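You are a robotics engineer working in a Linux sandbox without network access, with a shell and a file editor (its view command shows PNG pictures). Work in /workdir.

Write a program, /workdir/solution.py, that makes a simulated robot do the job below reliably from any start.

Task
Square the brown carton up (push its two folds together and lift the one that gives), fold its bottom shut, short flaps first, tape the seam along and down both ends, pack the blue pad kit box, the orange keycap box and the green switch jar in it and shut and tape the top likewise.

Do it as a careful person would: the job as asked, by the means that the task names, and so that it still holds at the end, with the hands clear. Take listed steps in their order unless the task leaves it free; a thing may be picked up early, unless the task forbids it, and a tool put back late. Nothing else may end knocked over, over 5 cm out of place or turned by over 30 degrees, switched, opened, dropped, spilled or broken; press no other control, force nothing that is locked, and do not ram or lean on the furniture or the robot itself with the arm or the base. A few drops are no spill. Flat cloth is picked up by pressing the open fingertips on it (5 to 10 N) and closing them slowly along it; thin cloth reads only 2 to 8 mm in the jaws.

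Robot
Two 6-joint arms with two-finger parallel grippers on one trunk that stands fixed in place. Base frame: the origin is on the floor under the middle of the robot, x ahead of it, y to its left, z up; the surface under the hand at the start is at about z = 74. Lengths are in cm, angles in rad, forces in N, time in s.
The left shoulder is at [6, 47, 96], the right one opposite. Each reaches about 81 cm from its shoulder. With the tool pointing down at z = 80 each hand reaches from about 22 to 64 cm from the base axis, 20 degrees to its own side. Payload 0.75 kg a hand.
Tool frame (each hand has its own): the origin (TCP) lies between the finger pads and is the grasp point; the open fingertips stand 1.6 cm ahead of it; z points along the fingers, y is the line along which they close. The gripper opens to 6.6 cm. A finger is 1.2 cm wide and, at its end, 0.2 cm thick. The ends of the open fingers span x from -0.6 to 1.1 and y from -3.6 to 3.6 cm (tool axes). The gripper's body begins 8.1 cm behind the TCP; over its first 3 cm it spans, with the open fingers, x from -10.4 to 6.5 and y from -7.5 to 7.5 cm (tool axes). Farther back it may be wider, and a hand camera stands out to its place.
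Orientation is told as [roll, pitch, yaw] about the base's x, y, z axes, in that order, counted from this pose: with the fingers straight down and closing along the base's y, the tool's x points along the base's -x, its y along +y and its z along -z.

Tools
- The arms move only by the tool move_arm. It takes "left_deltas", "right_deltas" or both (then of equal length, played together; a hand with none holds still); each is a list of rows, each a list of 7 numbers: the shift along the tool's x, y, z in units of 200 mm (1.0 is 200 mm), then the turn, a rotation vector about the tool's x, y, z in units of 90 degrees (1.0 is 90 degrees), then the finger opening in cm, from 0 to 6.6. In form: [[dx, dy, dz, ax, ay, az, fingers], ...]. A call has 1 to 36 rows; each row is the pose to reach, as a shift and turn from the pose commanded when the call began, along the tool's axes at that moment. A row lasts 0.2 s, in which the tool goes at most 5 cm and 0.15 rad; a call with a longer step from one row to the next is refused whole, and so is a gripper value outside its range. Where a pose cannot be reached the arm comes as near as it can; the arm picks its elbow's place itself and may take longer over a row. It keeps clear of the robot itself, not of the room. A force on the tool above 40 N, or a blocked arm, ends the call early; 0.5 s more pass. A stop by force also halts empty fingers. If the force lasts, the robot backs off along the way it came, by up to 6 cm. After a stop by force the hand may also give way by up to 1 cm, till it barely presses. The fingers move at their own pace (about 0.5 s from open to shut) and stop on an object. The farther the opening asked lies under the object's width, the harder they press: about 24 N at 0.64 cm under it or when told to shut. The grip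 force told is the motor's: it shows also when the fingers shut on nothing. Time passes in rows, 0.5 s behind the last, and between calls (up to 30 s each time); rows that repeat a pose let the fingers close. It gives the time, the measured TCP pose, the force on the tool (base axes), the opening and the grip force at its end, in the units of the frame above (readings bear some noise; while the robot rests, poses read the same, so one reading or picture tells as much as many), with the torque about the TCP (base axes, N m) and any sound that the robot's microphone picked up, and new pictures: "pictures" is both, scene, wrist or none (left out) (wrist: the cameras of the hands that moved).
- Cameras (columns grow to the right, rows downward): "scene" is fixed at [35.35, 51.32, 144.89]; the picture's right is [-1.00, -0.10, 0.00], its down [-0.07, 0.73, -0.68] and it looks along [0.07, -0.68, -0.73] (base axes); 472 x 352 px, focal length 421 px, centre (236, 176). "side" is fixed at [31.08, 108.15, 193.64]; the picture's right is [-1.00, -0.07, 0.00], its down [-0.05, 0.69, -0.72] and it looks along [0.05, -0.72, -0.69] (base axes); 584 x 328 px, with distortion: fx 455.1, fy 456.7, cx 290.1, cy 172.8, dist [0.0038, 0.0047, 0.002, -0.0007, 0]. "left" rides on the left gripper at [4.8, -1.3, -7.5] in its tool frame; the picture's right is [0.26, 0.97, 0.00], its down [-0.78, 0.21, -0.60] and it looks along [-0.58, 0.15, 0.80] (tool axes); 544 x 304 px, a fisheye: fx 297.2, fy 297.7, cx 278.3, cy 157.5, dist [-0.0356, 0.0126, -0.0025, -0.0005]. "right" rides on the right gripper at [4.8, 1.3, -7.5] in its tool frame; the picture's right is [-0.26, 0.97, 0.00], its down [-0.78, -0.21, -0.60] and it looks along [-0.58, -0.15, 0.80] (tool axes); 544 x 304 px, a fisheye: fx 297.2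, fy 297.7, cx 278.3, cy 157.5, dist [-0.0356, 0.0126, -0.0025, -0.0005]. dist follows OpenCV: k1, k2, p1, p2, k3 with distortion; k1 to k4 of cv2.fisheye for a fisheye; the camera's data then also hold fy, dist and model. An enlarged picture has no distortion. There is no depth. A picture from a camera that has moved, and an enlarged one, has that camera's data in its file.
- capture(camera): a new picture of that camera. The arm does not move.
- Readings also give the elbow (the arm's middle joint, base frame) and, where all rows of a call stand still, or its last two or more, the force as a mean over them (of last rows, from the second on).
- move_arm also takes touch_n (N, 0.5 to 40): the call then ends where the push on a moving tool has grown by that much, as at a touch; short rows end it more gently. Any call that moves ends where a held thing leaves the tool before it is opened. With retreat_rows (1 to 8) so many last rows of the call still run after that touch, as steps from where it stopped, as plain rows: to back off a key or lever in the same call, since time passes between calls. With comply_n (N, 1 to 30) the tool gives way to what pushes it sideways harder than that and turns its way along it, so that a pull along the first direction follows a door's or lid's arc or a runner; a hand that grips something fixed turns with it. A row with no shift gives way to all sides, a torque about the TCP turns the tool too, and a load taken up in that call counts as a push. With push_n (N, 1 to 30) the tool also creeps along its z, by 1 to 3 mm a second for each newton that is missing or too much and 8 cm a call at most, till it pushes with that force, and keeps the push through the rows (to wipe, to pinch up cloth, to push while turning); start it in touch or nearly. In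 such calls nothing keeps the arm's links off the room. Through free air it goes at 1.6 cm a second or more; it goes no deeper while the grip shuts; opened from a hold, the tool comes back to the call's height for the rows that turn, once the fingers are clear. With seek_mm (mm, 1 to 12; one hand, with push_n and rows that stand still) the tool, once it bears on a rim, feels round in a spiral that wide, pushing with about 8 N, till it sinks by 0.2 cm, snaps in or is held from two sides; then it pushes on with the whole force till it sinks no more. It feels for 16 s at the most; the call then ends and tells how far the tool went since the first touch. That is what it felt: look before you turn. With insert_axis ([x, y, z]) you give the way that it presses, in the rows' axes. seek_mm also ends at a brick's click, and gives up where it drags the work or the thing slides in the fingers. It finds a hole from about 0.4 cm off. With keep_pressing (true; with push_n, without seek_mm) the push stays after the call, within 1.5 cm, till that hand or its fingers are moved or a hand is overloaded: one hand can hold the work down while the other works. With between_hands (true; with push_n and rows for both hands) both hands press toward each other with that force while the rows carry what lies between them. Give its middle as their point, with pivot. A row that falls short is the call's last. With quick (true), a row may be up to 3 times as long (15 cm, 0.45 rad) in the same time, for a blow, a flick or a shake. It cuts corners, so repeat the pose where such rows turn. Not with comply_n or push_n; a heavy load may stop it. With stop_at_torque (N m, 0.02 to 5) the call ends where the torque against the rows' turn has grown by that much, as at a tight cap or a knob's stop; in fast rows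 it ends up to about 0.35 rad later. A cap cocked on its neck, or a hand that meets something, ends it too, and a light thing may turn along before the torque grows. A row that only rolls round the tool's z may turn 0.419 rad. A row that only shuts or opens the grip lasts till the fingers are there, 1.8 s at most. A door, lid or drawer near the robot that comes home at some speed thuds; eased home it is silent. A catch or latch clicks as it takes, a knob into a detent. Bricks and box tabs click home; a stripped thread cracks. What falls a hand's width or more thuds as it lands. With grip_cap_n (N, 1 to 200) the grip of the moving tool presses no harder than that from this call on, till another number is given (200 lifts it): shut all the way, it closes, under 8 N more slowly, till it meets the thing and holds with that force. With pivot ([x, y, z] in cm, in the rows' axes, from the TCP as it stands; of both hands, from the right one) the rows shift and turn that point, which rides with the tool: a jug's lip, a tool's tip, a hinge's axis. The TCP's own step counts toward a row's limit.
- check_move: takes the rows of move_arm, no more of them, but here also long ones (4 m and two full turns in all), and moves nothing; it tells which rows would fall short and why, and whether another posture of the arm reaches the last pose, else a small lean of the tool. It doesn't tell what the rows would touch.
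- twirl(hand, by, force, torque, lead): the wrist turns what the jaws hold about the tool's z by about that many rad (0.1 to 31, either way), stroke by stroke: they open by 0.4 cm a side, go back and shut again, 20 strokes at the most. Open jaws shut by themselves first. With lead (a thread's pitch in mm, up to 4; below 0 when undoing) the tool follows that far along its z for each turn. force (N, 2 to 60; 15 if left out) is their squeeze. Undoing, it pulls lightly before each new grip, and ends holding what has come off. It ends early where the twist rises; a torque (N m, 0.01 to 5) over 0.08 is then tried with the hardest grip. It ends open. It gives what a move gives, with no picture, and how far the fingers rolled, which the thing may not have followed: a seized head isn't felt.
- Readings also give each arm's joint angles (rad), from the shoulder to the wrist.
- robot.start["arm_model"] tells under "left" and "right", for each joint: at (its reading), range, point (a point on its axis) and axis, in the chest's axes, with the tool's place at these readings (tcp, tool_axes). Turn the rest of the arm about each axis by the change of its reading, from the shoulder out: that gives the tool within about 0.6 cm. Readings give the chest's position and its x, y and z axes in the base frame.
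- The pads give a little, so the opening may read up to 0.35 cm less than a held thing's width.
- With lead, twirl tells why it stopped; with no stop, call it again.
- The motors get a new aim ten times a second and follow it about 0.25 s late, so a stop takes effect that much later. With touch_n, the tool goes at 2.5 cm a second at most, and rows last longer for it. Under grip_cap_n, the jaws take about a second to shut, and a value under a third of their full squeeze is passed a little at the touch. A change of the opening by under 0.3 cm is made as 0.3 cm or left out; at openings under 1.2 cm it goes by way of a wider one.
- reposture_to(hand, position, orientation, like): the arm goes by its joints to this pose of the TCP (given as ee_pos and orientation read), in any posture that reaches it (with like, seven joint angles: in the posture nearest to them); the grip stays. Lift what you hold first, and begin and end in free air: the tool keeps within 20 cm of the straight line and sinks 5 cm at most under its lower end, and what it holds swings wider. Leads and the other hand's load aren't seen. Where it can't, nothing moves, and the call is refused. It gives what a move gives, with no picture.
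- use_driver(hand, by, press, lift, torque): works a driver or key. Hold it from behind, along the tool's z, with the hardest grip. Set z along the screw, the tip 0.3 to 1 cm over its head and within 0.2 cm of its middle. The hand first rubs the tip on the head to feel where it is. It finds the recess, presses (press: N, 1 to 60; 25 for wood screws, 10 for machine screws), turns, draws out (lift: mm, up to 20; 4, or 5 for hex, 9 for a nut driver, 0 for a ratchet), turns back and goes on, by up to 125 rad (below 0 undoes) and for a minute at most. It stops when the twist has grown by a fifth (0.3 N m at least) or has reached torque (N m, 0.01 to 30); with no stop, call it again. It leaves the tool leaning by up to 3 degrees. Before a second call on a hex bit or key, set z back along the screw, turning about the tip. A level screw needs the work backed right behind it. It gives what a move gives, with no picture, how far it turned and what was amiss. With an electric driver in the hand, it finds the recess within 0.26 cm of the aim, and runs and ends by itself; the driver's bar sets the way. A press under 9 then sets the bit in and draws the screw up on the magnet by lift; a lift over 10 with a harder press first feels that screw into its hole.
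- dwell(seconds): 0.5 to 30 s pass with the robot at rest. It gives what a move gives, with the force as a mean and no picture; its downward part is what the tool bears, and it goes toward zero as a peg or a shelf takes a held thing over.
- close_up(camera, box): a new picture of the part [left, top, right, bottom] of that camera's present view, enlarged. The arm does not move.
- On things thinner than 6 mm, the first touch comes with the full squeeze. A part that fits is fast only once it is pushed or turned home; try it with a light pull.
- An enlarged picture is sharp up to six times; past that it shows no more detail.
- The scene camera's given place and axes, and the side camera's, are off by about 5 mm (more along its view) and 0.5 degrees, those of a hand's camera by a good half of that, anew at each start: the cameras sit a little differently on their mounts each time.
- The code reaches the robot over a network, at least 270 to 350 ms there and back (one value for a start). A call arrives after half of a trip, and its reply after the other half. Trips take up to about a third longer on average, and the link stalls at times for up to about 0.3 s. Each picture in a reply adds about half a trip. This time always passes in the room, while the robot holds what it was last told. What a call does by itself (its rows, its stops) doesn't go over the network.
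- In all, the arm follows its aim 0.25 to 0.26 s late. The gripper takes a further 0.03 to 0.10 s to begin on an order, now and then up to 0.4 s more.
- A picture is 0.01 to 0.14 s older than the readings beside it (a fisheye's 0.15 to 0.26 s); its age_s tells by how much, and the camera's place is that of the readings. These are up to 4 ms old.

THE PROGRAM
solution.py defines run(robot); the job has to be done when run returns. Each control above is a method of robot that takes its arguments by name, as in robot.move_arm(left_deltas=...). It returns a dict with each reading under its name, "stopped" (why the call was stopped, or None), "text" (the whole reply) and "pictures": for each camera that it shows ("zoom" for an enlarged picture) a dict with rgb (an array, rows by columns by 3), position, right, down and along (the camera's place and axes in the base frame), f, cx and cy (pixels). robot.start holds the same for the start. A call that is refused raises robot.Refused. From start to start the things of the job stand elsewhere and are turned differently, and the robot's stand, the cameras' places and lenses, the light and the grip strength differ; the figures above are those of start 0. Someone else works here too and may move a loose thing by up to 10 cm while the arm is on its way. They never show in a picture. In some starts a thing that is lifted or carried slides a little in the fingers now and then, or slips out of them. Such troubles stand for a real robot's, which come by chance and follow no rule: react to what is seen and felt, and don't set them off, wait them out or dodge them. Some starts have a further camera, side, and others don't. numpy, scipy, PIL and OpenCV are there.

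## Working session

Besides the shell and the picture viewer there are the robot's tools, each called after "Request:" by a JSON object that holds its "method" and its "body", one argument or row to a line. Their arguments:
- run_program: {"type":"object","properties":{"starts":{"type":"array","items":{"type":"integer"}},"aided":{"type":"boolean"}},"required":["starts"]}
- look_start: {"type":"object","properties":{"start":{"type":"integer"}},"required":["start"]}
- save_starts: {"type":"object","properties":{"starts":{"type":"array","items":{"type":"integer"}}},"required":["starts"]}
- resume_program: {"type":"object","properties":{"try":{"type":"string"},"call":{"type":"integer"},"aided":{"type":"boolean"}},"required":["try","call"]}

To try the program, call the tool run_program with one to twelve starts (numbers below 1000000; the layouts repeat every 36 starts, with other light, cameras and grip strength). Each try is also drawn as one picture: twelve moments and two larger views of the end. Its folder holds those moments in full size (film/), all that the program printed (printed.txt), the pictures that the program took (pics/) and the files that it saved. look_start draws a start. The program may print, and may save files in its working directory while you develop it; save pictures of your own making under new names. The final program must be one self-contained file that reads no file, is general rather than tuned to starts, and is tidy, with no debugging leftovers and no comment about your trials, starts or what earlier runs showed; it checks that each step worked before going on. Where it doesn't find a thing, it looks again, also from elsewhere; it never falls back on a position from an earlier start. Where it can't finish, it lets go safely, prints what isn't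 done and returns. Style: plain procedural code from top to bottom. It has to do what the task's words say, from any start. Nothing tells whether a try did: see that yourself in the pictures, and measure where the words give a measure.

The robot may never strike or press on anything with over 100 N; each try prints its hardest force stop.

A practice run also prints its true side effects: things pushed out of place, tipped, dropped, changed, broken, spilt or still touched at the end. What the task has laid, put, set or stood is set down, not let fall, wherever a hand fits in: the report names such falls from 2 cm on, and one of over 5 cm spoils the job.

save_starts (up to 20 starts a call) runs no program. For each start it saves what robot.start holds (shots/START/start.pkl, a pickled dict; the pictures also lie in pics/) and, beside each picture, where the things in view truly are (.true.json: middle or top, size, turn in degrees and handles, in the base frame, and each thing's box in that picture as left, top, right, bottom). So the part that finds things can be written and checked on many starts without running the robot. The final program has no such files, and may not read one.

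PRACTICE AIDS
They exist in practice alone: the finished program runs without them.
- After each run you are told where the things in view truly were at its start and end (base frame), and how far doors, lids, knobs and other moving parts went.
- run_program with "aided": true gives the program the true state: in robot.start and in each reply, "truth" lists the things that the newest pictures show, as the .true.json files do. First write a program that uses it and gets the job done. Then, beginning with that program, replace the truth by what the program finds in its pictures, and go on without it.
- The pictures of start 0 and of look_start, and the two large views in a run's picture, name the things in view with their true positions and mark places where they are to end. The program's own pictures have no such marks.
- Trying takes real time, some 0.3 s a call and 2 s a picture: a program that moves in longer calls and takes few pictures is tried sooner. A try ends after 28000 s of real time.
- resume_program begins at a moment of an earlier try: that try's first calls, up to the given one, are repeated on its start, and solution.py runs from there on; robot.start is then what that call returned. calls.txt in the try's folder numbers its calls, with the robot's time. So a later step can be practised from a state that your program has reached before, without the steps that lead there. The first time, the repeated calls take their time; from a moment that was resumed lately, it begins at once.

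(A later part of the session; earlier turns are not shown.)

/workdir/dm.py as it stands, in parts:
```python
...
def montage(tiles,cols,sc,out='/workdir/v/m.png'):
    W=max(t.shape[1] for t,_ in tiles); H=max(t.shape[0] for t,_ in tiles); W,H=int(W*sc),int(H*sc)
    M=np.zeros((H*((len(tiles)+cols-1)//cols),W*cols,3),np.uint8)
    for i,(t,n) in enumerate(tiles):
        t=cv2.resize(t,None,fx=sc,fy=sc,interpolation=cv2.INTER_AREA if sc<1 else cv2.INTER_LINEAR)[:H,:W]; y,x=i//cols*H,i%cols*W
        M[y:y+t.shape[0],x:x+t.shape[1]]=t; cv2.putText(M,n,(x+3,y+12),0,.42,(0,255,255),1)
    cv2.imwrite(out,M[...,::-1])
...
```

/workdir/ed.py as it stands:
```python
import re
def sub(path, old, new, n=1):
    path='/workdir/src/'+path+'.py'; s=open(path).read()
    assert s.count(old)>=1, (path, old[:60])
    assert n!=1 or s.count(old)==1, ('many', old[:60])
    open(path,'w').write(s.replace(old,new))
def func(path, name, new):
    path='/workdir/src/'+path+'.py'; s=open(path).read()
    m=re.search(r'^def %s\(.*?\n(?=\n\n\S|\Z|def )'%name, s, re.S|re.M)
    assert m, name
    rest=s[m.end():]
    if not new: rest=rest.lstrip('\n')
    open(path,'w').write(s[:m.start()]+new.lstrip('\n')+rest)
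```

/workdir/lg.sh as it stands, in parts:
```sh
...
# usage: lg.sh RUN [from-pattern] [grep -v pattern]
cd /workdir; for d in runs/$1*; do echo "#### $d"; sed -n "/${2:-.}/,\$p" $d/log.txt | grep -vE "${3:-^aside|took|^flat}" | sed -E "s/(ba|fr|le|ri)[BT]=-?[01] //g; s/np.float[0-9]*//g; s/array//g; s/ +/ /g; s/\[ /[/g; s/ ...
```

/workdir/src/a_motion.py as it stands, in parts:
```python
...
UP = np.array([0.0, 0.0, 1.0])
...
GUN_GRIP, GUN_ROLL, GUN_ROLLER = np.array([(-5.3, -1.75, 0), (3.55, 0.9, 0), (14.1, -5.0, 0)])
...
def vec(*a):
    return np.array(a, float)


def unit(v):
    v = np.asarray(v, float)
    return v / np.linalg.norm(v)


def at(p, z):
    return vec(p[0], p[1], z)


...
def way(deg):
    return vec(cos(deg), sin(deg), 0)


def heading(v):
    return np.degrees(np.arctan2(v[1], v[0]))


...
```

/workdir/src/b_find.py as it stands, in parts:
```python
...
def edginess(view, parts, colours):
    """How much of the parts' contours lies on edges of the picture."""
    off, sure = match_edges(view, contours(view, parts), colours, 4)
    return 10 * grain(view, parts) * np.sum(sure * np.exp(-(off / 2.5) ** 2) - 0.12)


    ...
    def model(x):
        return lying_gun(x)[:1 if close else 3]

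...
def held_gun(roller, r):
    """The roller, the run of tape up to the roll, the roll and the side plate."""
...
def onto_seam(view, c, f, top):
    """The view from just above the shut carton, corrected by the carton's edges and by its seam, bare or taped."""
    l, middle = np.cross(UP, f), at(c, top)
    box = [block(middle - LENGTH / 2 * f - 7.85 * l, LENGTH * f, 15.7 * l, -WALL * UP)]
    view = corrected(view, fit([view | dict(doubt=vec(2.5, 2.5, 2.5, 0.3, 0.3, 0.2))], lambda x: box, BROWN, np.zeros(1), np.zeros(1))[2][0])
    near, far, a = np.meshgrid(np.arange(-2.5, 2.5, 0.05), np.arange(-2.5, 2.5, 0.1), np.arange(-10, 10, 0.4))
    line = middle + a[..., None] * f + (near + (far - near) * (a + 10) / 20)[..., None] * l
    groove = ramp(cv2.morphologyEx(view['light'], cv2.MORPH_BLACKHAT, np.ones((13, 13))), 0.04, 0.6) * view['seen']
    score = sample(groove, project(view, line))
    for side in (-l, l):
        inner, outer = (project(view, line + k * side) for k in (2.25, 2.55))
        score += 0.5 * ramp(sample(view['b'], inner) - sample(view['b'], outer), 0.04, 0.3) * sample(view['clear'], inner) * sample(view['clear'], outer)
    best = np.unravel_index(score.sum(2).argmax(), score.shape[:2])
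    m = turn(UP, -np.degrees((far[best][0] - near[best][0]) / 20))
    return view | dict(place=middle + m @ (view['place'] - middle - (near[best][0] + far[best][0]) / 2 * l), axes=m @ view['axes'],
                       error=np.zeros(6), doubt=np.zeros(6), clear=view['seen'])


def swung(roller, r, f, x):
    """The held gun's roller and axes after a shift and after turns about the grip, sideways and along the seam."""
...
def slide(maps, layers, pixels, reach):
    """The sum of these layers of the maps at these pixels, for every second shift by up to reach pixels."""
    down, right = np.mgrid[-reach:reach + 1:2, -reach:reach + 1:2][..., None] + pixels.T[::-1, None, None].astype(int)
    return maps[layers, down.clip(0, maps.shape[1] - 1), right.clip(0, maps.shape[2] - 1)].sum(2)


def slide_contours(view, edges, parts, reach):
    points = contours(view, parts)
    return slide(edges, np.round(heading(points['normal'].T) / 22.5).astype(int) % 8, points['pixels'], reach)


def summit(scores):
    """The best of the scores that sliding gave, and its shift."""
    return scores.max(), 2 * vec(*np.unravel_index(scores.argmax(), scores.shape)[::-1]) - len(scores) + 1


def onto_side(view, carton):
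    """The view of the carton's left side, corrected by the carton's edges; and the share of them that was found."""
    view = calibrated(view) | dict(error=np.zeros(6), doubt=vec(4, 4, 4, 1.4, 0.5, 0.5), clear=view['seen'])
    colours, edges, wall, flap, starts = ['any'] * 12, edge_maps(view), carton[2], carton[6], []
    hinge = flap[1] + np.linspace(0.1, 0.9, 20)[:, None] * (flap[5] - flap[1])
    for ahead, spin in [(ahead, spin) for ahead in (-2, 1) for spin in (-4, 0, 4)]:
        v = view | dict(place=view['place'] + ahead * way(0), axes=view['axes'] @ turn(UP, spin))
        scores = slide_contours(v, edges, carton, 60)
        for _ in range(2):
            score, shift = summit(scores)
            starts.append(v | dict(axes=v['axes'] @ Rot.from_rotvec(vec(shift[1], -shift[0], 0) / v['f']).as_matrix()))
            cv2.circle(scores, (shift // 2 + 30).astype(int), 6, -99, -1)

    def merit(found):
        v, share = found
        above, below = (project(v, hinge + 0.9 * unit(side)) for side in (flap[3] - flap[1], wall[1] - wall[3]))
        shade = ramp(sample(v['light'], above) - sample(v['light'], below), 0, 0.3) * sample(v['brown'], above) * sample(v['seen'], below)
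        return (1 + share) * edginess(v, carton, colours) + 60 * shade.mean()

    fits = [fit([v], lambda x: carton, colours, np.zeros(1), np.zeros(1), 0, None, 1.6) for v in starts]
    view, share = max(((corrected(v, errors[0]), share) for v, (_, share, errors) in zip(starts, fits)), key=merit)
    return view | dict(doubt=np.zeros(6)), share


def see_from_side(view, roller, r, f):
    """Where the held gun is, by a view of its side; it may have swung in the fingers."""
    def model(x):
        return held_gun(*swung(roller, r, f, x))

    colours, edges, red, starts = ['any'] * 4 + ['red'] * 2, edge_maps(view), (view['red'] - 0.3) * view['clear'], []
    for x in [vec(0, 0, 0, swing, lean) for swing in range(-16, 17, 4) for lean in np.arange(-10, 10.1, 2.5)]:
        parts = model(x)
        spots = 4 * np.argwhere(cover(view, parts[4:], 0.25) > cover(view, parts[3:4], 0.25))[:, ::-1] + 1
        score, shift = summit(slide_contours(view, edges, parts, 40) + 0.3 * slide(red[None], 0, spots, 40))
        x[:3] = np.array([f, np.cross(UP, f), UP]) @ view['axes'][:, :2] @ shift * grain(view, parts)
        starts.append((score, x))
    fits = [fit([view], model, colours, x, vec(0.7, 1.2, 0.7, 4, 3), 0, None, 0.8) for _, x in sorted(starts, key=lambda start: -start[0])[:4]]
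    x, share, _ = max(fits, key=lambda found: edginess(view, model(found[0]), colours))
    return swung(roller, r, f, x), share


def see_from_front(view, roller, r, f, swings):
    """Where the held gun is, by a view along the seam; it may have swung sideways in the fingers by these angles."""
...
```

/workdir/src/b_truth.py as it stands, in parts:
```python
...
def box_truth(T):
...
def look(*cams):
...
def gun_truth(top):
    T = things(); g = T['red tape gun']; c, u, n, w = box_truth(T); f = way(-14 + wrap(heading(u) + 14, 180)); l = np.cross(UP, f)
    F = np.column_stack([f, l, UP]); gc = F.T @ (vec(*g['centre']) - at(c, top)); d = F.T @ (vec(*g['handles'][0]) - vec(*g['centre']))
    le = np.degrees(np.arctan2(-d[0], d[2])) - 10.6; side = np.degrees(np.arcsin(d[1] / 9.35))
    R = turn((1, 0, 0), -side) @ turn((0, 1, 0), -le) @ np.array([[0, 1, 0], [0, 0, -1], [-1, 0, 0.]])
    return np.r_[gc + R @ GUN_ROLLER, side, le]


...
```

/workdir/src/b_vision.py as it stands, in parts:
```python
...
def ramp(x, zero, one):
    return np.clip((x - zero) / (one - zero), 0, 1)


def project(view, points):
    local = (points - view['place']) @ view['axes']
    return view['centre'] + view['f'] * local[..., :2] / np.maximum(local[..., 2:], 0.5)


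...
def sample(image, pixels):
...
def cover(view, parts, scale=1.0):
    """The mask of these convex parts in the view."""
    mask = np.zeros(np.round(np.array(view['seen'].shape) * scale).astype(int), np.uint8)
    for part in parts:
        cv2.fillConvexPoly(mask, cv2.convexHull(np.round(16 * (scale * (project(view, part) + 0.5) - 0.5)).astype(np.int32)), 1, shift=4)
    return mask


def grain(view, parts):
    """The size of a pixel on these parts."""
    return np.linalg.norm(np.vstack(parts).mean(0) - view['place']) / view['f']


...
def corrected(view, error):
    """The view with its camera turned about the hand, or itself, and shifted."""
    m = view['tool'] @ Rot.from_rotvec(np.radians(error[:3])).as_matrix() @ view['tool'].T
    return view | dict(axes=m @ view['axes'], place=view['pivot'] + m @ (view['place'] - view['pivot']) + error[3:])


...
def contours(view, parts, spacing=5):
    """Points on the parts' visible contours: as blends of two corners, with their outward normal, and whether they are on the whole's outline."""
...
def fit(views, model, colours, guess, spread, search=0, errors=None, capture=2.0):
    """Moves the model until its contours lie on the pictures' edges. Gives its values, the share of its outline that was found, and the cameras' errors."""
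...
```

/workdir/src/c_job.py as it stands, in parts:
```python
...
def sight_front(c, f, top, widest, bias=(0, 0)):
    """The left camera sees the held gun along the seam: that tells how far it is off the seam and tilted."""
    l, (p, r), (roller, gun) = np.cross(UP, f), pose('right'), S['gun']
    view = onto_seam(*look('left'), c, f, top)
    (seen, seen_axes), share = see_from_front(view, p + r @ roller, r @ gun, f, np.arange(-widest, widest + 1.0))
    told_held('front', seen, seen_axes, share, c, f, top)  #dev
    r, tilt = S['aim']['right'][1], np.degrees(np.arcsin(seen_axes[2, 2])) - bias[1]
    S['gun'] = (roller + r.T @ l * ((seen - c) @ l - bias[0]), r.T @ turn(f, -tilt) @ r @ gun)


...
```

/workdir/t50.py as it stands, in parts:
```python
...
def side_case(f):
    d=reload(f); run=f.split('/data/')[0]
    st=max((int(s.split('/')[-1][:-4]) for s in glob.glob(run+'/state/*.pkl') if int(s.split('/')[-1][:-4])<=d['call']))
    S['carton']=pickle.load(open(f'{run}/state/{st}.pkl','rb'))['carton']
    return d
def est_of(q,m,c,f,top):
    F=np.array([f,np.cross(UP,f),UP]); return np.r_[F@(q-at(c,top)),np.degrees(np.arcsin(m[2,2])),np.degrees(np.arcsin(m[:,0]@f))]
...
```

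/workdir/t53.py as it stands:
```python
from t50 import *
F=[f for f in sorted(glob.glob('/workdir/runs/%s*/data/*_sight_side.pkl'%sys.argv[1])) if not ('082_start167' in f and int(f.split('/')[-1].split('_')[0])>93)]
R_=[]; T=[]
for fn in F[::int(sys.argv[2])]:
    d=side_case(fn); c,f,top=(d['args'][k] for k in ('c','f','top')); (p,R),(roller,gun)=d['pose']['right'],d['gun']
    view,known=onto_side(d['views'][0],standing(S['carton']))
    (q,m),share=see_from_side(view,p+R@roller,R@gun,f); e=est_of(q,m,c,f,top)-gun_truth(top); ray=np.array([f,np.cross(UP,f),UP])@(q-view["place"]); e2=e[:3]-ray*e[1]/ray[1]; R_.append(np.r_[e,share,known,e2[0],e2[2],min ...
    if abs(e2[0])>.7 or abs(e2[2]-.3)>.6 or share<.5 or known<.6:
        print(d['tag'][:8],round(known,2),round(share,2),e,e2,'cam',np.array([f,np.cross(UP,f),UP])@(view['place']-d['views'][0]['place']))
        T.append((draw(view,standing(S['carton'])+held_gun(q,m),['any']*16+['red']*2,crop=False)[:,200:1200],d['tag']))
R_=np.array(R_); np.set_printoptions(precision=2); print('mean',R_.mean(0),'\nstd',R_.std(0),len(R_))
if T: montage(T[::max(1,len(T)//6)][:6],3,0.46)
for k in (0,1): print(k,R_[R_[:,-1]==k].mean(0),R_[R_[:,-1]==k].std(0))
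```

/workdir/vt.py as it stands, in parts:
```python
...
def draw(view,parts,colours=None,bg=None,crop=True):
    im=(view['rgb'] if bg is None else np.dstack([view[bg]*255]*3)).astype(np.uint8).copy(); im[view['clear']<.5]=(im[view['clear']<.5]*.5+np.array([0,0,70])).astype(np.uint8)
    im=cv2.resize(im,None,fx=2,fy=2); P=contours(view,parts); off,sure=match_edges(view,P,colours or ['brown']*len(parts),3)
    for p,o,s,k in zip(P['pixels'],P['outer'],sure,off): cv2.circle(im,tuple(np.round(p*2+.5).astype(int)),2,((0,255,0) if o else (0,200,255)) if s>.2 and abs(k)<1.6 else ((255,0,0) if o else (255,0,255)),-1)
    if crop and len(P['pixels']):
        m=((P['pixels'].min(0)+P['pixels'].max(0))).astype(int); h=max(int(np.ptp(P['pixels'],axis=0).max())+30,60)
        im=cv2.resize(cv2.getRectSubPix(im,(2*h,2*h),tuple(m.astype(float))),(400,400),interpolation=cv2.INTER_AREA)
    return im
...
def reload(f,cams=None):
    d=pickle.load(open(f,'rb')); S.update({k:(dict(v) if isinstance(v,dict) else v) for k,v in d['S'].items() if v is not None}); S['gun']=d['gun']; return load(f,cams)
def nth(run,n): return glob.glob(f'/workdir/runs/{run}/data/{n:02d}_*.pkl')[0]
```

View /workdir/v/m.png

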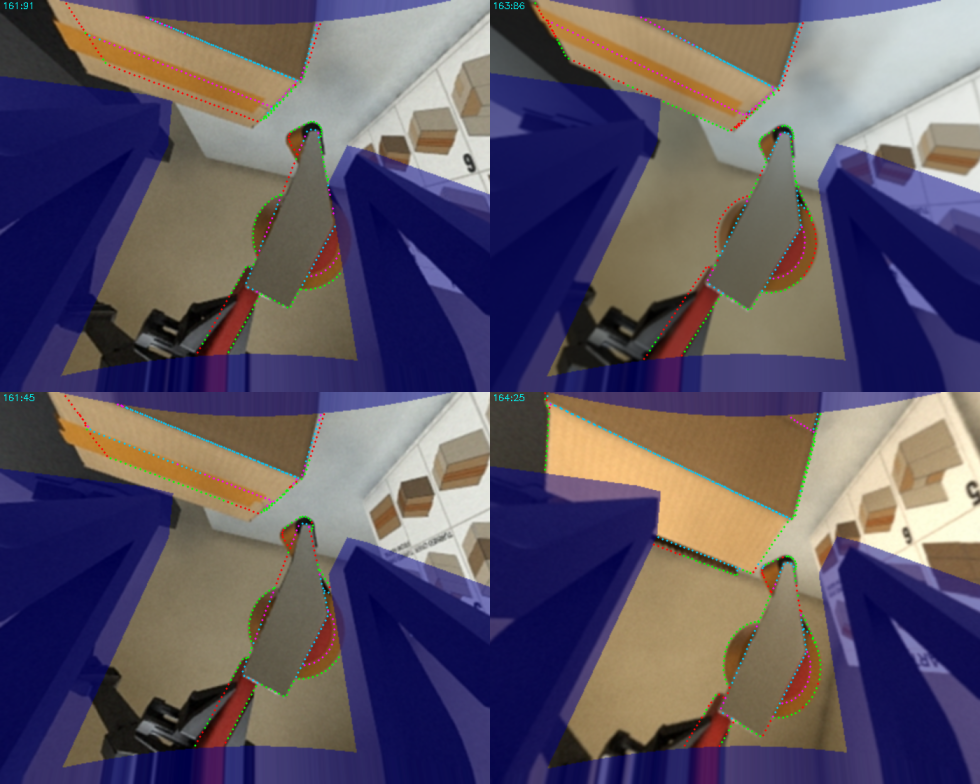

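```bash
cd /workdir; export OMP_NUM_THREADS=1 OPENBLAS_NUM_THREADS=1; cat > /tmp/e.py <<'E'
from ed import *
func('b_find','slide_contours','')
func('b_find','summit','')
func('b_find','onto_side','''def onto_side(view, carton):
    """The view of the carton's left side, corrected by the carton's edges; and the share of them that was found."""
    view = view | dict(doubt=vec(4, 4, 4, 1.3, 0.7, 0.7), clear=view['seen'])
    edges, wall, flap = ['any'] * 12, carton[2], carton[6]
    hinge = flap[1] + np.linspace(0.1, 0.9, 20)[:, None] * (flap[5] - flap[1])

    def merit(found):
        v = corrected(view, found[2][0])
        above, below = (project(v, hinge + 0.9 * unit(side)) for side in (flap[3] - flap[1], wall[1] - wall[3]))
        shade = ramp(sample(v['light'], above) - sample(v['light'], below), 0, 0.3) * sample(v['brown'], above) * sample(v['seen'], below)
        return (1 + found[1]) * edginess(v, carton, edges) + 60 * shade.mean()

    def settled(start):
        return fit([view], lambda x: carton, edges, np.zeros(1), np.zeros(1), 0, start, 1.6)

    best = max((settled(view['error'] + vec(x, y, 0, 0, 0, 0)) for x in (-4, 0, 4) for y in range(-8, 9, 2)), key=merit)
    nudges = [np.r_[0, 0, 0, shift] for shift in np.r_[np.eye(3), -np.eye(3)][[0, 1, 3, 4]] * 1.5]
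    _, share, errors = max([best] + [settled(best[2][0] + nudge) for nudge in nudges], key=merit)
    return corrected(view, errors[0]) | dict(error=np.zeros(6), doubt=np.zeros(6)), share
''')
sub('b_find',"""    nudges = [np.r_[0, 0, 0, shift] for shift in np.r_[np.eye(3), -np.eye(3)][[0, 1, 3, 4]] * 1.5]
    _, share, errors = max([best] + [settled(best[2][0] + nudge) for nudge in nudges], key=merit)
""","""    _, share, errors = max([best] + [settled(best[2][0] + np.r_[0, 0, 0, 1.5 * way(a)]) for a in range(0, 360, 60)], key=merit)
""")
sub('b_find',"""        parts = model(x)
        spots = 4 * np.argwhere(cover(view, parts[4:], 0.25) > cover(view, parts[3:4], 0.25))[:, ::-1] + 1
        score, shift = summit(slide_contours(view, edges, parts, 40) + 0.3 * slide(red[None], 0, spots, 40))
        x[:3] = np.array([f, np.cross(UP, f), UP]) @ view['axes'][:, :2] @ shift * grain(view, parts)
        starts.append((score, x))
""","""        parts = model(x)
        points, spots = contours(view, parts), 4 * np.argwhere(cover(view, parts[4:], 0.25) > cover(view, parts[3:4], 0.25))[:, ::-1] + 1
        scores = slide(edges, np.round(heading(points['normal'].T) / 22.5).astype(int) % 8, points['pixels'], 40) + 0.3 * slide(red[None], 0, spots, 40)
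        shift = 2 * vec(*np.unravel_index(scores.argmax(), scores.shape)[::-1]) - 40
        x[:3] = np.array([f, np.cross(UP, f), UP]) @ view['axes'][:, :2] @ shift * grain(view, parts)
        starts.append((scores.max(), x))
""")
E
PYTHONPATH=. python3 /tmp/e.py; sed -i 's/if abs(e2\[0\])>.7 or abs(e2\[2\]-.3)>.6 or share<.5/if abs(e[0])>.8 or abs(e[2]-.3)>.65 or share<.5/; s/round(share,2),e,e2,/round(share,2),e,/' t53.py; time python3 t53.py 082 1
```

```text
159 24_s 0.93 0.53 [-0.9  0.5  0.6 -2.1 -4.1] cam [-0.9  0.3 -0.8]
159 25_s 0.83 0.46 [ 0.  -1.   0.6  3.3  0.1] cam [-1.1  0.5 -0.7]
159 49_s 0.9 0.65 [ 0.9 -2.4 -0.2  3.3  0.9] cam [-1.  -0.5  0.2]
159 50_s 0.88 0.57 [ 0.9 -2.7  0.1  5.1  2.1] cam [-1.3 -0.4  0.2]
160 40_s 0.92 0.76 [-0.7  1.4 -0.4 -0.4 -0. ] cam [-0.1  0.   0.1]
163 86_s 0.69 0.75 [-0.4  0.7  1.   1.3 -3.3] cam [ 1.8  2.1 -2.7]
164 25_s 0.88 0.72 [ 0.9  2.9  0.3 -3.   0.6] cam [-2.  -0.  -0.7]
164 40_s 0.84 0.59 [ 0.8 -2.  -0.   1.8  0.1] cam [-1.6 -1.1  0.1]
164 41_s 0.77 0.63 [ 0.9 -2.  -0.2  1.8 -0.4] cam [-1.  -1.  -0.1]
166 121_ 0.83 0.7 [ 1.1 -2.6 -0.3  9.9  4.4] cam [-1.  -0.8 -0. ]
166 78_s 0.79 0.74 [ 1.  -1.   0.7  4.   3. ] cam [-2.4  0.1 -0.4]
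166 79_s 0.77 0.74 [ 1.  -1.4  0.6  4.5  2.6] cam [-2.3 -0.3 -0.6]
166 80_s 0.74 0.62 [ 0.9 -1.1  0.6  4.1  2.9] cam [-2.3  0.3 -0.5]
166 87_s 0.71 0.68 [ 0.9 -1.   0.5  7.8  4.4] cam [-2.2 -0.  -0.7]
mean [ 0.07 -0.2   0.24  1.69  0.72  0.72  0.85 -0.02  0.34  0.48] 
std [0.44 1.03 0.34 2.18 1.33 0.07 0.08 0.4  0.41 0.5 ] 92
0 [0.09 0.12 0.51 1.47 0.62 0.72 0.87 0.15 0.47 0.  ] [0.38 0.88 0.19 2.1  1.44 0.08 0.08 0.47 0.33 0.  ]
1 [ 0.05 -0.55 -0.05  1.94  0.83  0.72  0.83 -0.21  0.2   1.  ] [0.49 1.08 0.21 2.24 1.19 0.06 0.06 0.17 0.45 0.  ]
real	7m26.449s
user	7m22.280s
sys	0m4.002s
```

```bash
cd /workdir; export OMP_NUM_THREADS=1 OPENBLAS_NUM_THREADS=1; cat > t54.py <<'E'
from t50 import *
import vt
F=sorted(glob.glob('/workdir/runs/%s*/data/*_sight_front.pkl'%sys.argv[1]))
R_=[]; T=[]
new=vt.held_gun
def old(roller,r):
    P=new(roller,r); P[1]=roller+np.array([vec(x,y,z)-GUN_ROLLER for x,y in [(13.9,-6.1),(14,-6),(2.9,-4.5),(2.8,-4.4)] for z in (-2.4,2.4)])@r.T; return P
for fn in F[::int(sys.argv[2])]:
    d=side_case(fn); c,f,top,w=(d['args'][k] for k in ('c','f','top','widest')); (p,R),(roller,gun)=d['pose']['right'],d['gun']
    view=onto_seam(d['views'][0],c,f,top); row=[w]
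    for g in (old,new):
        vt.held_gun=g
        (q,m),share=see_from_front(view,p+R@roller,R@gun,f,np.arange(-w,w+1.)); e=est_of(q,m,c,f,top)-gun_truth(top); row+=[e[1],e[3],share]
    R_.append(row)
    if abs(e[1])>.8 or abs(e[3])>3.5: print(d['tag'][:8],np.array(row),'prior',(est_of(p+R@roller,R@gun,c,f,top)-gun_truth(top))[[1,3]])
    if len(T)<6 and len(R_)%7==0: T.append((draw(view,held_gun(q,m)[:4],['tape']*4),d['tag']))
R_=np.array(R_); np.set_printoptions(precision=2)
for w in (6,3,4): print(w,R_[R_[:,0]==w].mean(0)[1:],R_[R_[:,0]==w].std(0)[1:],(R_[:,0]==w).sum())
montage(T,3,0.8)
E
time python3 t54.py 082 1
```

```text
158 79_s [ 6.  -1.7  2.3  0.7 -1.7  1.9  0.7] prior [-1.7  1.8]
158 80_s [ 3.  -1.8  3.2  0.5 -1.8  2.5  0.5] prior [-1.8  2.3]
158 81_s [ 4.  -1.3  3.4  0.5 -1.3  2.4  0.5] prior [-0.8  1.2]
159 33_s [ 6.  -0.7  3.9  0.5 -0.7  3.8  0.5] prior [-0.2  2.2]
159 52_s [ 3.  -0.9  2.   0.4 -0.8  2.   0.4] prior [-1.1  2.2]
159 53_s [ 4.  -0.8  2.2  0.4 -0.8  2.6  0.3] prior [-0.7  1.5]
159 96_s [ 4.  -1.1 -1.1  0.3 -1.1  0.4  0.3] prior [ 0.2 -3.6]
161 23_s [ 6.   2.5 -0.2  0.3  2.5  0.1  0.4] prior [0.8 3.1]
161 24_s [3.  2.5 1.  0.2 2.5 0.9 0.2] prior [ 2.6 -0.4]
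161 92_s [ 6.  -1.7  2.8  0.4 -1.5  3.   0.4] prior [-2.   5.1]
161 93_s [ 3.  -1.6  1.8  0.4 -1.6  1.9  0.4] prior [-1.6  2.7]
161 94_s [ 4.  -1.1  2.3  0.5 -1.2  1.9  0.5] prior [-0.3 -1.1]
163 71_s [ 3.  -0.9  1.5  0.5 -0.8  1.4  0.6] prior [-0.7  1.7]
163 87_s [ 6.  -0.9  3.2  0.6 -0.9  2.9  0.6] prior [-1.   3.5]
166 109_ [ 6.  -1.   1.6  0.2 -1.   1.7  0.2] prior [-3.5  9.1]
166 123_ [ 6.   2.  -1.8  0.5  2.2 -2.8  0.5] prior [1.5 1.2]
166 124_ [ 3.   2.1 -3.9  0.5  2.1 -4.6  0.6] prior [ 1.9 -2.2]
166 125_ [ 4.   1.7 -6.2  0.5  1.7 -6.4  0.5] prior [ 1.6 -3.7]
166 31_s [ 6.  -1.1  3.6  0.4 -1.1  3.7  0.4] prior [ 0.9 -1.3]
166 46_s [ 6.  -1.3 -0.   0.5 -1.3 -0.2  0.4] prior [-1.6  2.1]
168 105_ [ 6.  -1.1  3.4  0.3 -1.   3.2  0.3] prior [-3.2 11.4]
168 106_ [ 3.  -0.9  1.9  0.3 -0.9  2.3  0.3] prior [-1.2  3.7]
168 29_s [ 6.  -0.8  4.7  0.5 -0.8  4.3  0.6] prior [-1.6  7.7]
168 30_s [ 3.  -1.1  4.7  0.3 -1.1  4.3  0.4] prior [-1.1  5.6]
168 31_s [ 4.  -0.6  4.6  0.6 -0.6  4.5  0.6] prior [-0.5  3.6]
168 74_s [ 6.   1.4 -2.7  0.3  1.3 -1.7  0.3] prior [ 1.  -0.2]
168 75_s [ 3.   1.4 -4.1  0.3  1.3 -3.4  0.2] prior [ 1. -2.]
168 84_s [ 6.  -0.2  3.8  0.4 -0.3  3.8  0.3] prior [-0.7  5.1]
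168 96_s [ 4.   1.1 -3.7  0.6  1.3 -3.7  0.5] prior [-0.1 -0.7]
6 [-0.3   1.14  0.49 -0.33  1.2   0.51] [0.78 1.89 0.16 0.75 1.61 0.16] 46
3 [-0.32  1.04  0.5  -0.29  0.96  0.5 ] [0.73 1.65 0.14 0.72 1.59 0.16] 46
4 [-0.24  0.81  0.54 -0.22  0.73  0.54] [0.55 1.98 0.13 0.53 1.82 0.14] 44
real	1m57.821s
user	1m52.564s
sys	0m5.672s
```

View /workdir/v/m.png

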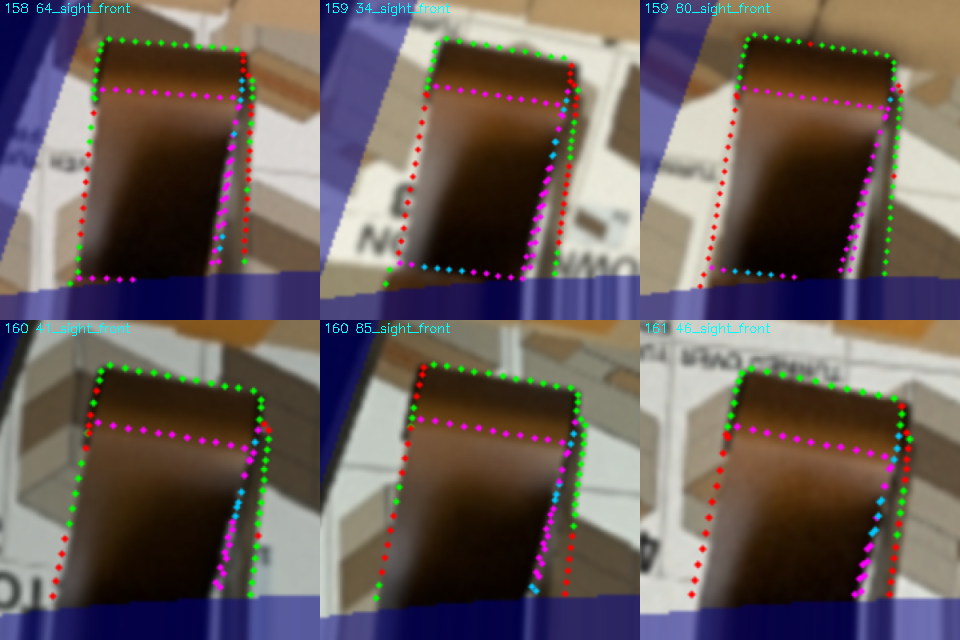

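```bash
cd /workdir; export OMP_NUM_THREADS=1 OPENBLAS_NUM_THREADS=1; cat > t55.py <<'E'
from t50 import *
T=[]
for a in sys.argv[1:]:
    r,n=a.split(':'); d=side_case(nth('082_start'+r,int(n))); c,f,top=(d['args'][k] for k in ('c','f','top')); l=np.cross(UP,f)
    view=onto_seam(d['views'][0],c,f,top); im=view['rgb'].astype(np.uint8).copy()
    for k,col in ((0,(255,0,0)),(7.85,(0,255,0)),(-7.85,(0,255,0))):
        for q in project(view,at(c,top)+np.arange(-11,11.1,1)[:,None]*f+k*l): cv2.circle(im,tuple(q.astype(int)),1,col,-1)
    for q in project(view,at(c,top)+np.arange(-7.5,8,1)[:,None]*l+11*f): cv2.circle(im,tuple(q.astype(int)),1,(0,255,0),-1)
    T.append((im[30:370,40:680],a))
montage(T,2,1)
E
python3 t55.py 158:79 161:23 161:92 166:123 168:74 166:46
```

```text
(no output)
```

View /workdir/v/m.png

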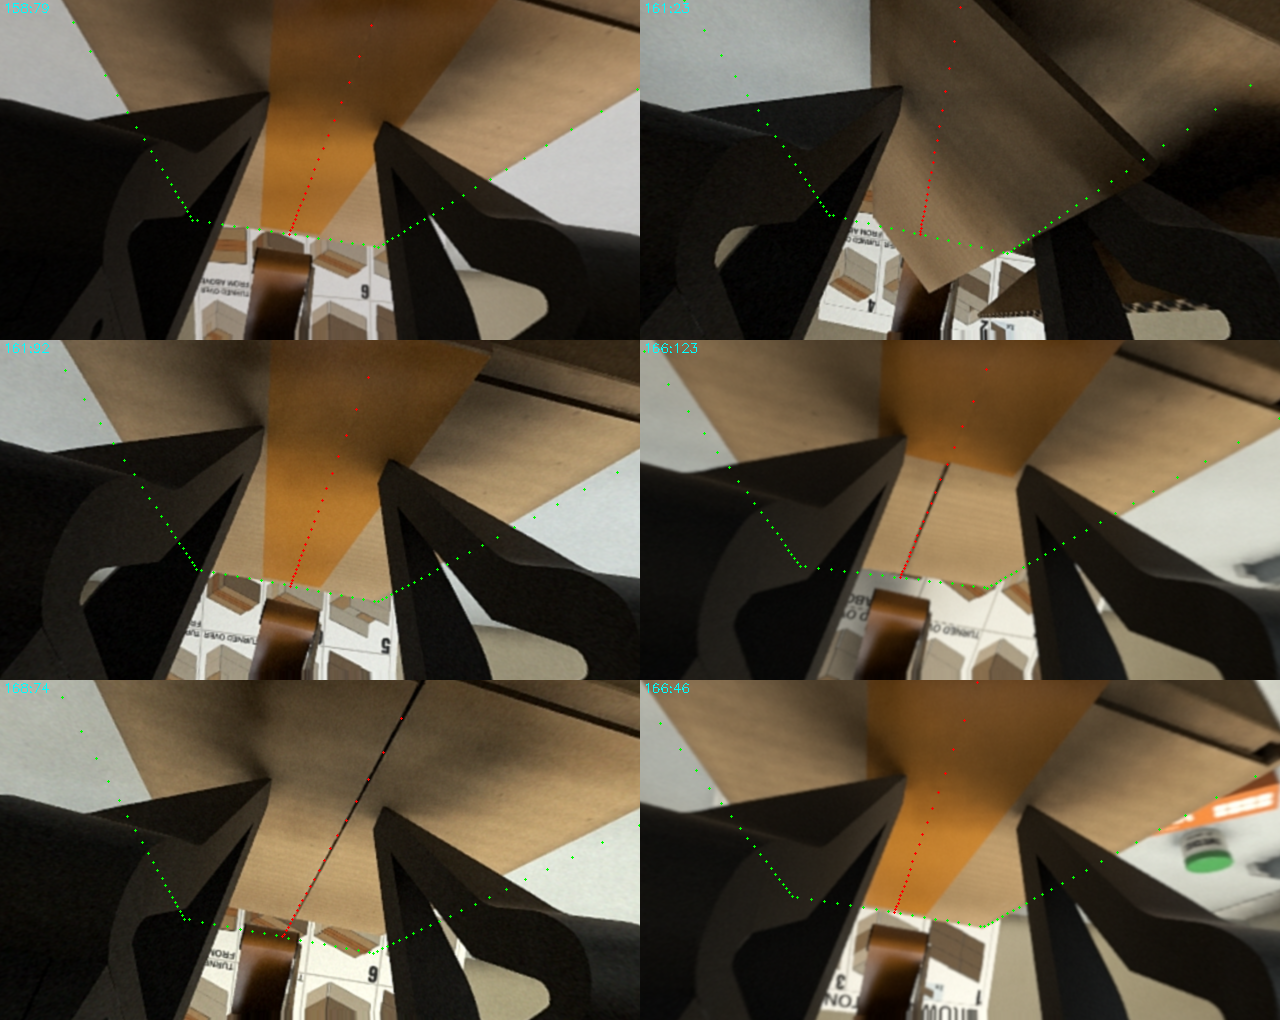

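```bash
cd /workdir; export OMP_NUM_THREADS=1 OPENBLAS_NUM_THREADS=1; cat > /tmp/e.py <<'E'
from ed import *
sub('b_find','''corrected by the carton's edges and by its seam, bare or taped."""''','''corrected by the carton's edges and by its seam, bare or taped; and how clearly that shows."""''')
sub('b_find',"""error=np.zeros(6), doubt=np.zeros(6), clear=view['seen'])


def swung""","""error=np.zeros(6), doubt=np.zeros(6), clear=view['seen']), score.mean(2).max()


def swung""")
sub('c_job',"    view = onto_seam(*look('left'), c, f, top)\n","    view, clear = onto_seam(*look('left'), c, f, top)\n")
E
PYTHONPATH=. python3 /tmp/e.py; cat > t56.py <<'E'
from t50 import *
out=[]
for fn in sorted(glob.glob('/workdir/runs/0[678]*/data/*_sight_front.pkl')):
    try: d=reload(fn)
    except Exception: continue
    if d['args'].get('widest')!=6: continue
    c,f,top=(d['args'][k] for k in ('c','f','top'))
    v,s=onto_seam(d['views'][0],c,f,top); out.append((round(float(s),2),fn.split('/')[3][:3],d['tag'][:7],round(d['opening']['left'],1),round(d['pose']['left'][0][2]-d['aim']['left'][0][2],1),fn))
out.sort(); print(len(out),[o[:5] for o in out[:14]],np.percentile([o[0] for o in out],[10,25,50,75]))
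montage([(reload(o[5])['pics']['left']['rgb'],str(o[:3])) for o in out[:9]],3,0.7)
E
time python3 t56.py
```

```text
118 [(0.03, '082', '169 25_', 3.9, np.float64(1.6)), (0.05, '066', '115 30_', 3.9, np.float64(1.0)), (0.08, '082', '161 23_', 4.2, np.float64(2.2)), (0.14, '082', '168 29_', 3.9, np.float64(1.4)), (0.19, '074', '151 25_', 3.8, np.float64(1.1)), (0.43, '066', '111 60_', 4.0, np.float64(1.3)), (0.44, '074', '150 22_', 3.9, np.float64(1.4)), (0.44, '082', '168 84_', 4.1, np.float64(1.0)), (0.45, '074', '149 155', 3.9, np.float64(1.3)), (0.45, '082', '159 94_', 3.9, np.float64(1.5)), (0.45, '082', '168 94_', 4.1, np.float64(1.0)), (0.46, '082', '164 92_', 4.0, np.float64(1.3)), (0.47, '066', '111 41_', 4.0, np.float64(1.3)), (0.47, '066', '111 50_', 4.0, np.float64(1.3))] [0.5 0.5 0.7 0.8]
real	0m49.783s
user	0m48.124s
sys	0m4.455s
```

View /workdir/v/m.png

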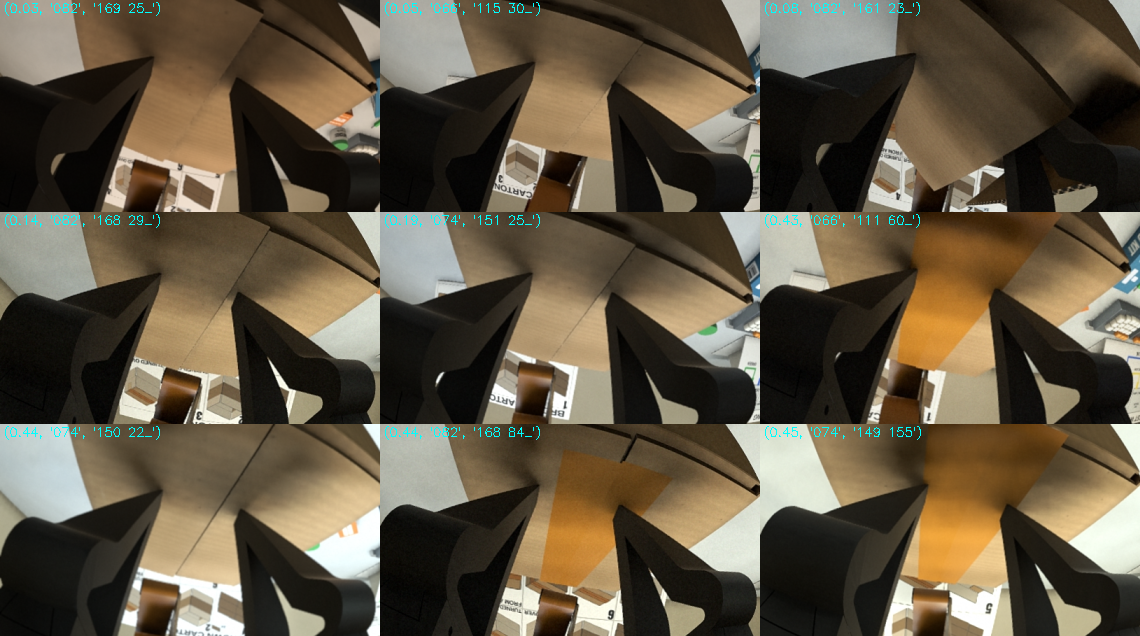

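```bash
cd /workdir; export OMP_NUM_THREADS=1 OPENBLAS_NUM_THREADS=1; sed -n '/#22 side/,/#31 side/p' runs/082_start161/log.txt | sed -E "s/(ba|fr|le|ri)[BT]=-?[01] //g; s/array//g; s/ +/ /g" | cut -c1-150; cat > t56.py <<'E'
from t50 import *
import collections
out=collections.defaultdict(list)
for fn in sorted(glob.glob('/workdir/runs/0[678]*/data/*_sight_front.pkl')):
    try: d=reload(fn)
    except Exception: continue
    if d['args'].get('widest')!=6: continue
    c,f,top=(d['args'][k] for k in ('c','f','top')); v0=d['views'][0]; p,R=d['pose']['left']
    v,s=onto_seam(v0,c,f,top); M=v['axes']@v0['axes'].T; t=v['place']+M@(p+R@vec(.4,0,1.6)-v0['place']); l=np.cross(UP,f)
    cc,u,n,w=box_truth(d['truth']) if 'brown carton' in d['truth'] else (c,0,0,0)
    out[d['tag'][:3]].append('%.1f(%.1f,%.1f)'%((t-c)@l,(p-c)@l,(cc-c)@l))
for k,v in out.items(): print(k,*v[:4],end=' | ')
E
python3 t56.py
```

```text
 #22 side 0.96 [15.5 1.9 2.3 -6.9 15.8] share 0.70 err [-0.3 0.5 -0.1 0.6 -0.9]
 #23 front [15. 1.7 2. -3.3 17.9] share 0.28 err [ 0.1 2.5 0.8 -0.2 0.3]
 #24 front [15. -0.2 1.5 1.8 17.8] share 0.23 err [ 0. 2.4 0.6 1.5 -0. ]
 hover e=[ 0. 0.1 -0.2] F=[11. 12. 3.] roller [14.8 -2.2 0.8 -1.7 17.5] box [ 0.1 2.4 -4.2]
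== hover call 400 t=589
 wall e=[ 1.6 -0.7 0. ] F=[16. 9. 0.] roller [12.8 -2.7 -6.1 -0.6 12.2] box [-0.6 2.5 -4.2]
 rips 8.7 0.8 0 0 0
 wall e=[ 1.8 -0.8 0.5] F=[14. 7. 3.] roller [12.7 -2.7 -5.7 -1. 13.5] box [-0.5 2.6 -4.2]
 rips 8 0.8 0 0 0
 wall e=[ 1.9 -0.8 1. ] F=[14. 7. 5.] roller [12.8 -3.3 -5.4 -2. 14.6] box [-0.5 2.5 -4.2]
 rips 7.6 -0.2 0 0 0
 wall e=[ 2.1 -0.9 1.1] F=[14. 8. 5.] roller [12.7 -1.6 -5.5 -1.6 14.8] box [-0.6 2.5 -3.1]
 rips 7.2 1.9 0 0 0
 on e=[ 1.4 -0.6 -0.1] F=[14. 10. 1.] roller [12.7 -4. -2. -0.8 16.3] box [-0.9 2.8 -1.8]
 on e=[ 1.4 -0.8 0.9] F=[-4. -7. -8.] roller [12.6 -4. -1.3 -1.4 15.9] box [-0.9 2.8 -1.8]
 on e=[ 1.4 -0.8 0.8] F=[ -6. -9. -11.] roller [12.9 -3.9 -1.3 -1.4 17.4] box [-1. 2.8 -2.4]
 TEXT 436 stopped in row 5 (left hand): the held thing left the tool; the commanded pose is now the measured one
 STOPPED 436 stopped in row 5 (left hand): the held thing left the tool; the commanded pose is now the measured one
== taped call 436 t=683
 #25 gun (([ 44.3, -50.6]), -20) err [-0.4 -0.2] 1
 gun off home [ 0.4 -2.7] -10
 #26 standing [ 32.6 -1.2 -22.2 89.2 88.9 85.3 42. 36.4] share 0.82
 err [ 0.1 -0.2 -0.5 -1.6 0.7 -1.7 -0.2 -0.6] w [-0. -0. -1.]
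closed: t=726 c=[32.5 -1. 86.6] az=158 w=[-0. -0. -1.] baB=37 frB=42 leB=87 leW=89 riB=88 
missing ['seam']
== closed call 468 t=726
placed? [-2.4 4.8] -8
 press l p=[27.6 6.3 93. ] err=[-0. -0.6 1.2] F=[ 0. -2. 13.] o=0.0 g=18.4
 press r p=[38. -8.6 93.2] err=[0.2 0.6 1.4] F=[ 2. 3. 15.] o=0.0 g=16.1
 dragged l p=[29. 0.9 92.9] err=[-0.1 -0.4 1.1] F=[-5. 9. 7.] o=0.0 g=17.9
 dragged r p=[ 40.7 -12.2 93.1] err=[-0.4 1. 1.3] F=[2. 6. 9.] o=0.0 g=16.6
 #27 standing [ 34.1 -5.9 -10.8 85.3 87.4 86.6 49.7 50.8] share 0.79
 err [-0.3 -0.2 -0.4 -7.3 -2.1 -2.9 -2.5 -1.4] w [-0. -0. -1.]
placed? [-0.9 0.1] 3
== ready call 499 t=771
 #28 gun (([ 44.3, -50.3]), -21) err [-0.4 0.1] 0
 #29 gun (([ 44.9, -50.7]), -19) err [ 0.2 -0.3] 2
 #30 gun (([ 44.9, -50. ]), -19) err [0.2 0.4] 2
 gun up r p=[ 43.3 -51.6 94.2] err=[-0.2 -0. -0.4] F=[-0. 1. -8.] o=2.16 g=22.4
 #31 side 0.88 [15.4 0.2 2.1 -1.4 15.8] share 0.54 err [ 0.4 0.3 0.4 2.8 -0.1]
111 0.1(-0.5,0.4) 0.8(-0.3,0.2) 0.3(-0.5,0.2) 0.5(-0.3,0.5) | 114 -0.9(-0.5,-0.5) -0.5(-0.1,-0.4) -0.7(-0.5,-0.7) -0.7(-0.4,-0.6) | 115 -1.7(-0.5,0.3) | 112 -0.1(-0.4,0.1) 0.4(-0.5,-0.4) 0.4(-0.3,-0.4) | 113 -1.4(-0.8,0.7) -0.3(-0.4,-0.1) -0.4(-0.5,-0.1) -0.3(-0.3,-0.1) | 117 -0.2(-0.6,-0.1) -0.5(-0.6,0.4) -0.5(-0.5,0.4) | 118 -0.4(-0.2,0.3) -0.6(-0.3,0.5) -0.7(-0.2,0.8) | 119 0.2(-0.4,-0.0) 0.7(-0.5,-0.4) 0.4(-0.4,-0.0) 0.2(-0.5,-0.1) | 120 -0.8(-0.1,0.1) -0.9(-0.3,-0.2) -0.9(-0.3,-0.2) -1.0(-0.4,0.0) | 145 0.6(-0.4,-0.2) | 146 0.5(-0.2,0.2) | 147 0.5(-0.1,0.1) 0.6(-0.1,0.0) 0.3(-0.2,0.2) 0.2(-0.5,-0.1) | 149 -0.8(-0.3,-0.1) -0.7(-0.3,-0.1) -0.8(-0.4,-0.1) -1.0(-0.4,0.0) | 150 -1.1(-0.3,-0.0) | 151 -1.1(-0.3,-0.1) | 152 0.1(-0.5,0.5) 0.6(-0.3,0.1) 0.3(-0.4,0.4) | 153 0.2(-0.5,-0.3) 0.0(-0.5,-0.0) | 154 -0.4(-0.4,0.1) -0.4(-0.4,-0.0) -0.3(-0.5,-0.3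) | 155 0.6(-0.5,-0.4) 0.9(-0.6,-0.8) 0.7(-0.5,-0.5) | 157 0.2(-0.0,0.1) -0.6(-0.5,0.1) -0.2(-0.1,0.4) | 158 -0.2(-0.5,-0.0) -0.0(-0.6,-0.5) -0.4(-0.5,0.2) -0.5(-0.6,0.4) | 159 0.1(-0.4,-0.1) 0.1(-0.7,-0.3) -0.0(-0.5,-0.1) 0.8(-0.3,-0.4) | 160 -0.4(-0.6,-0.3) -0.2(-0.5,-0.6) -0.3(-0.3,0.1) -0.2(-0.2,0.2) | 161 0.7(-1.1,2.4) -0.8(-0.3,0.4) -0.5(-0.4,-0.4) -0.8(-0.4,0.2) | 162 -0.8(-0.4,-0.2) -0.7(-0.4,-0.3) -0.8(-0.4,-0.2) -0.4(-0.3,-0.5) | 163 -0.0(-0.5,-0.5) -0.7(-0.4,-0.0) -0.6(-0.6,-0.1) -0.4(-0.2,0.2) | 164 -0.7(-0.3,-0.3) -0.9(-0.6,-0.5) -0.7(-0.3,-0.2) -1.4(-0.2,0.3) | 166 0.2(-0.6,0.2) 0.5(-0.2,0.1) 0.5(-0.5,-0.0) 1.0(-0.5,-0.6) | 167 0.4(-0.2,0.5) 0.6(-0.6,0.2) 0.3(-0.6,0.5) | 168 -1.1(-0.0,0.1) -1.1(-0.1,0.1) -1.3(-0.2,0.1) -1.2(-0.1,0.2) | 169 -1.2(-0.4,0.3) | 
```

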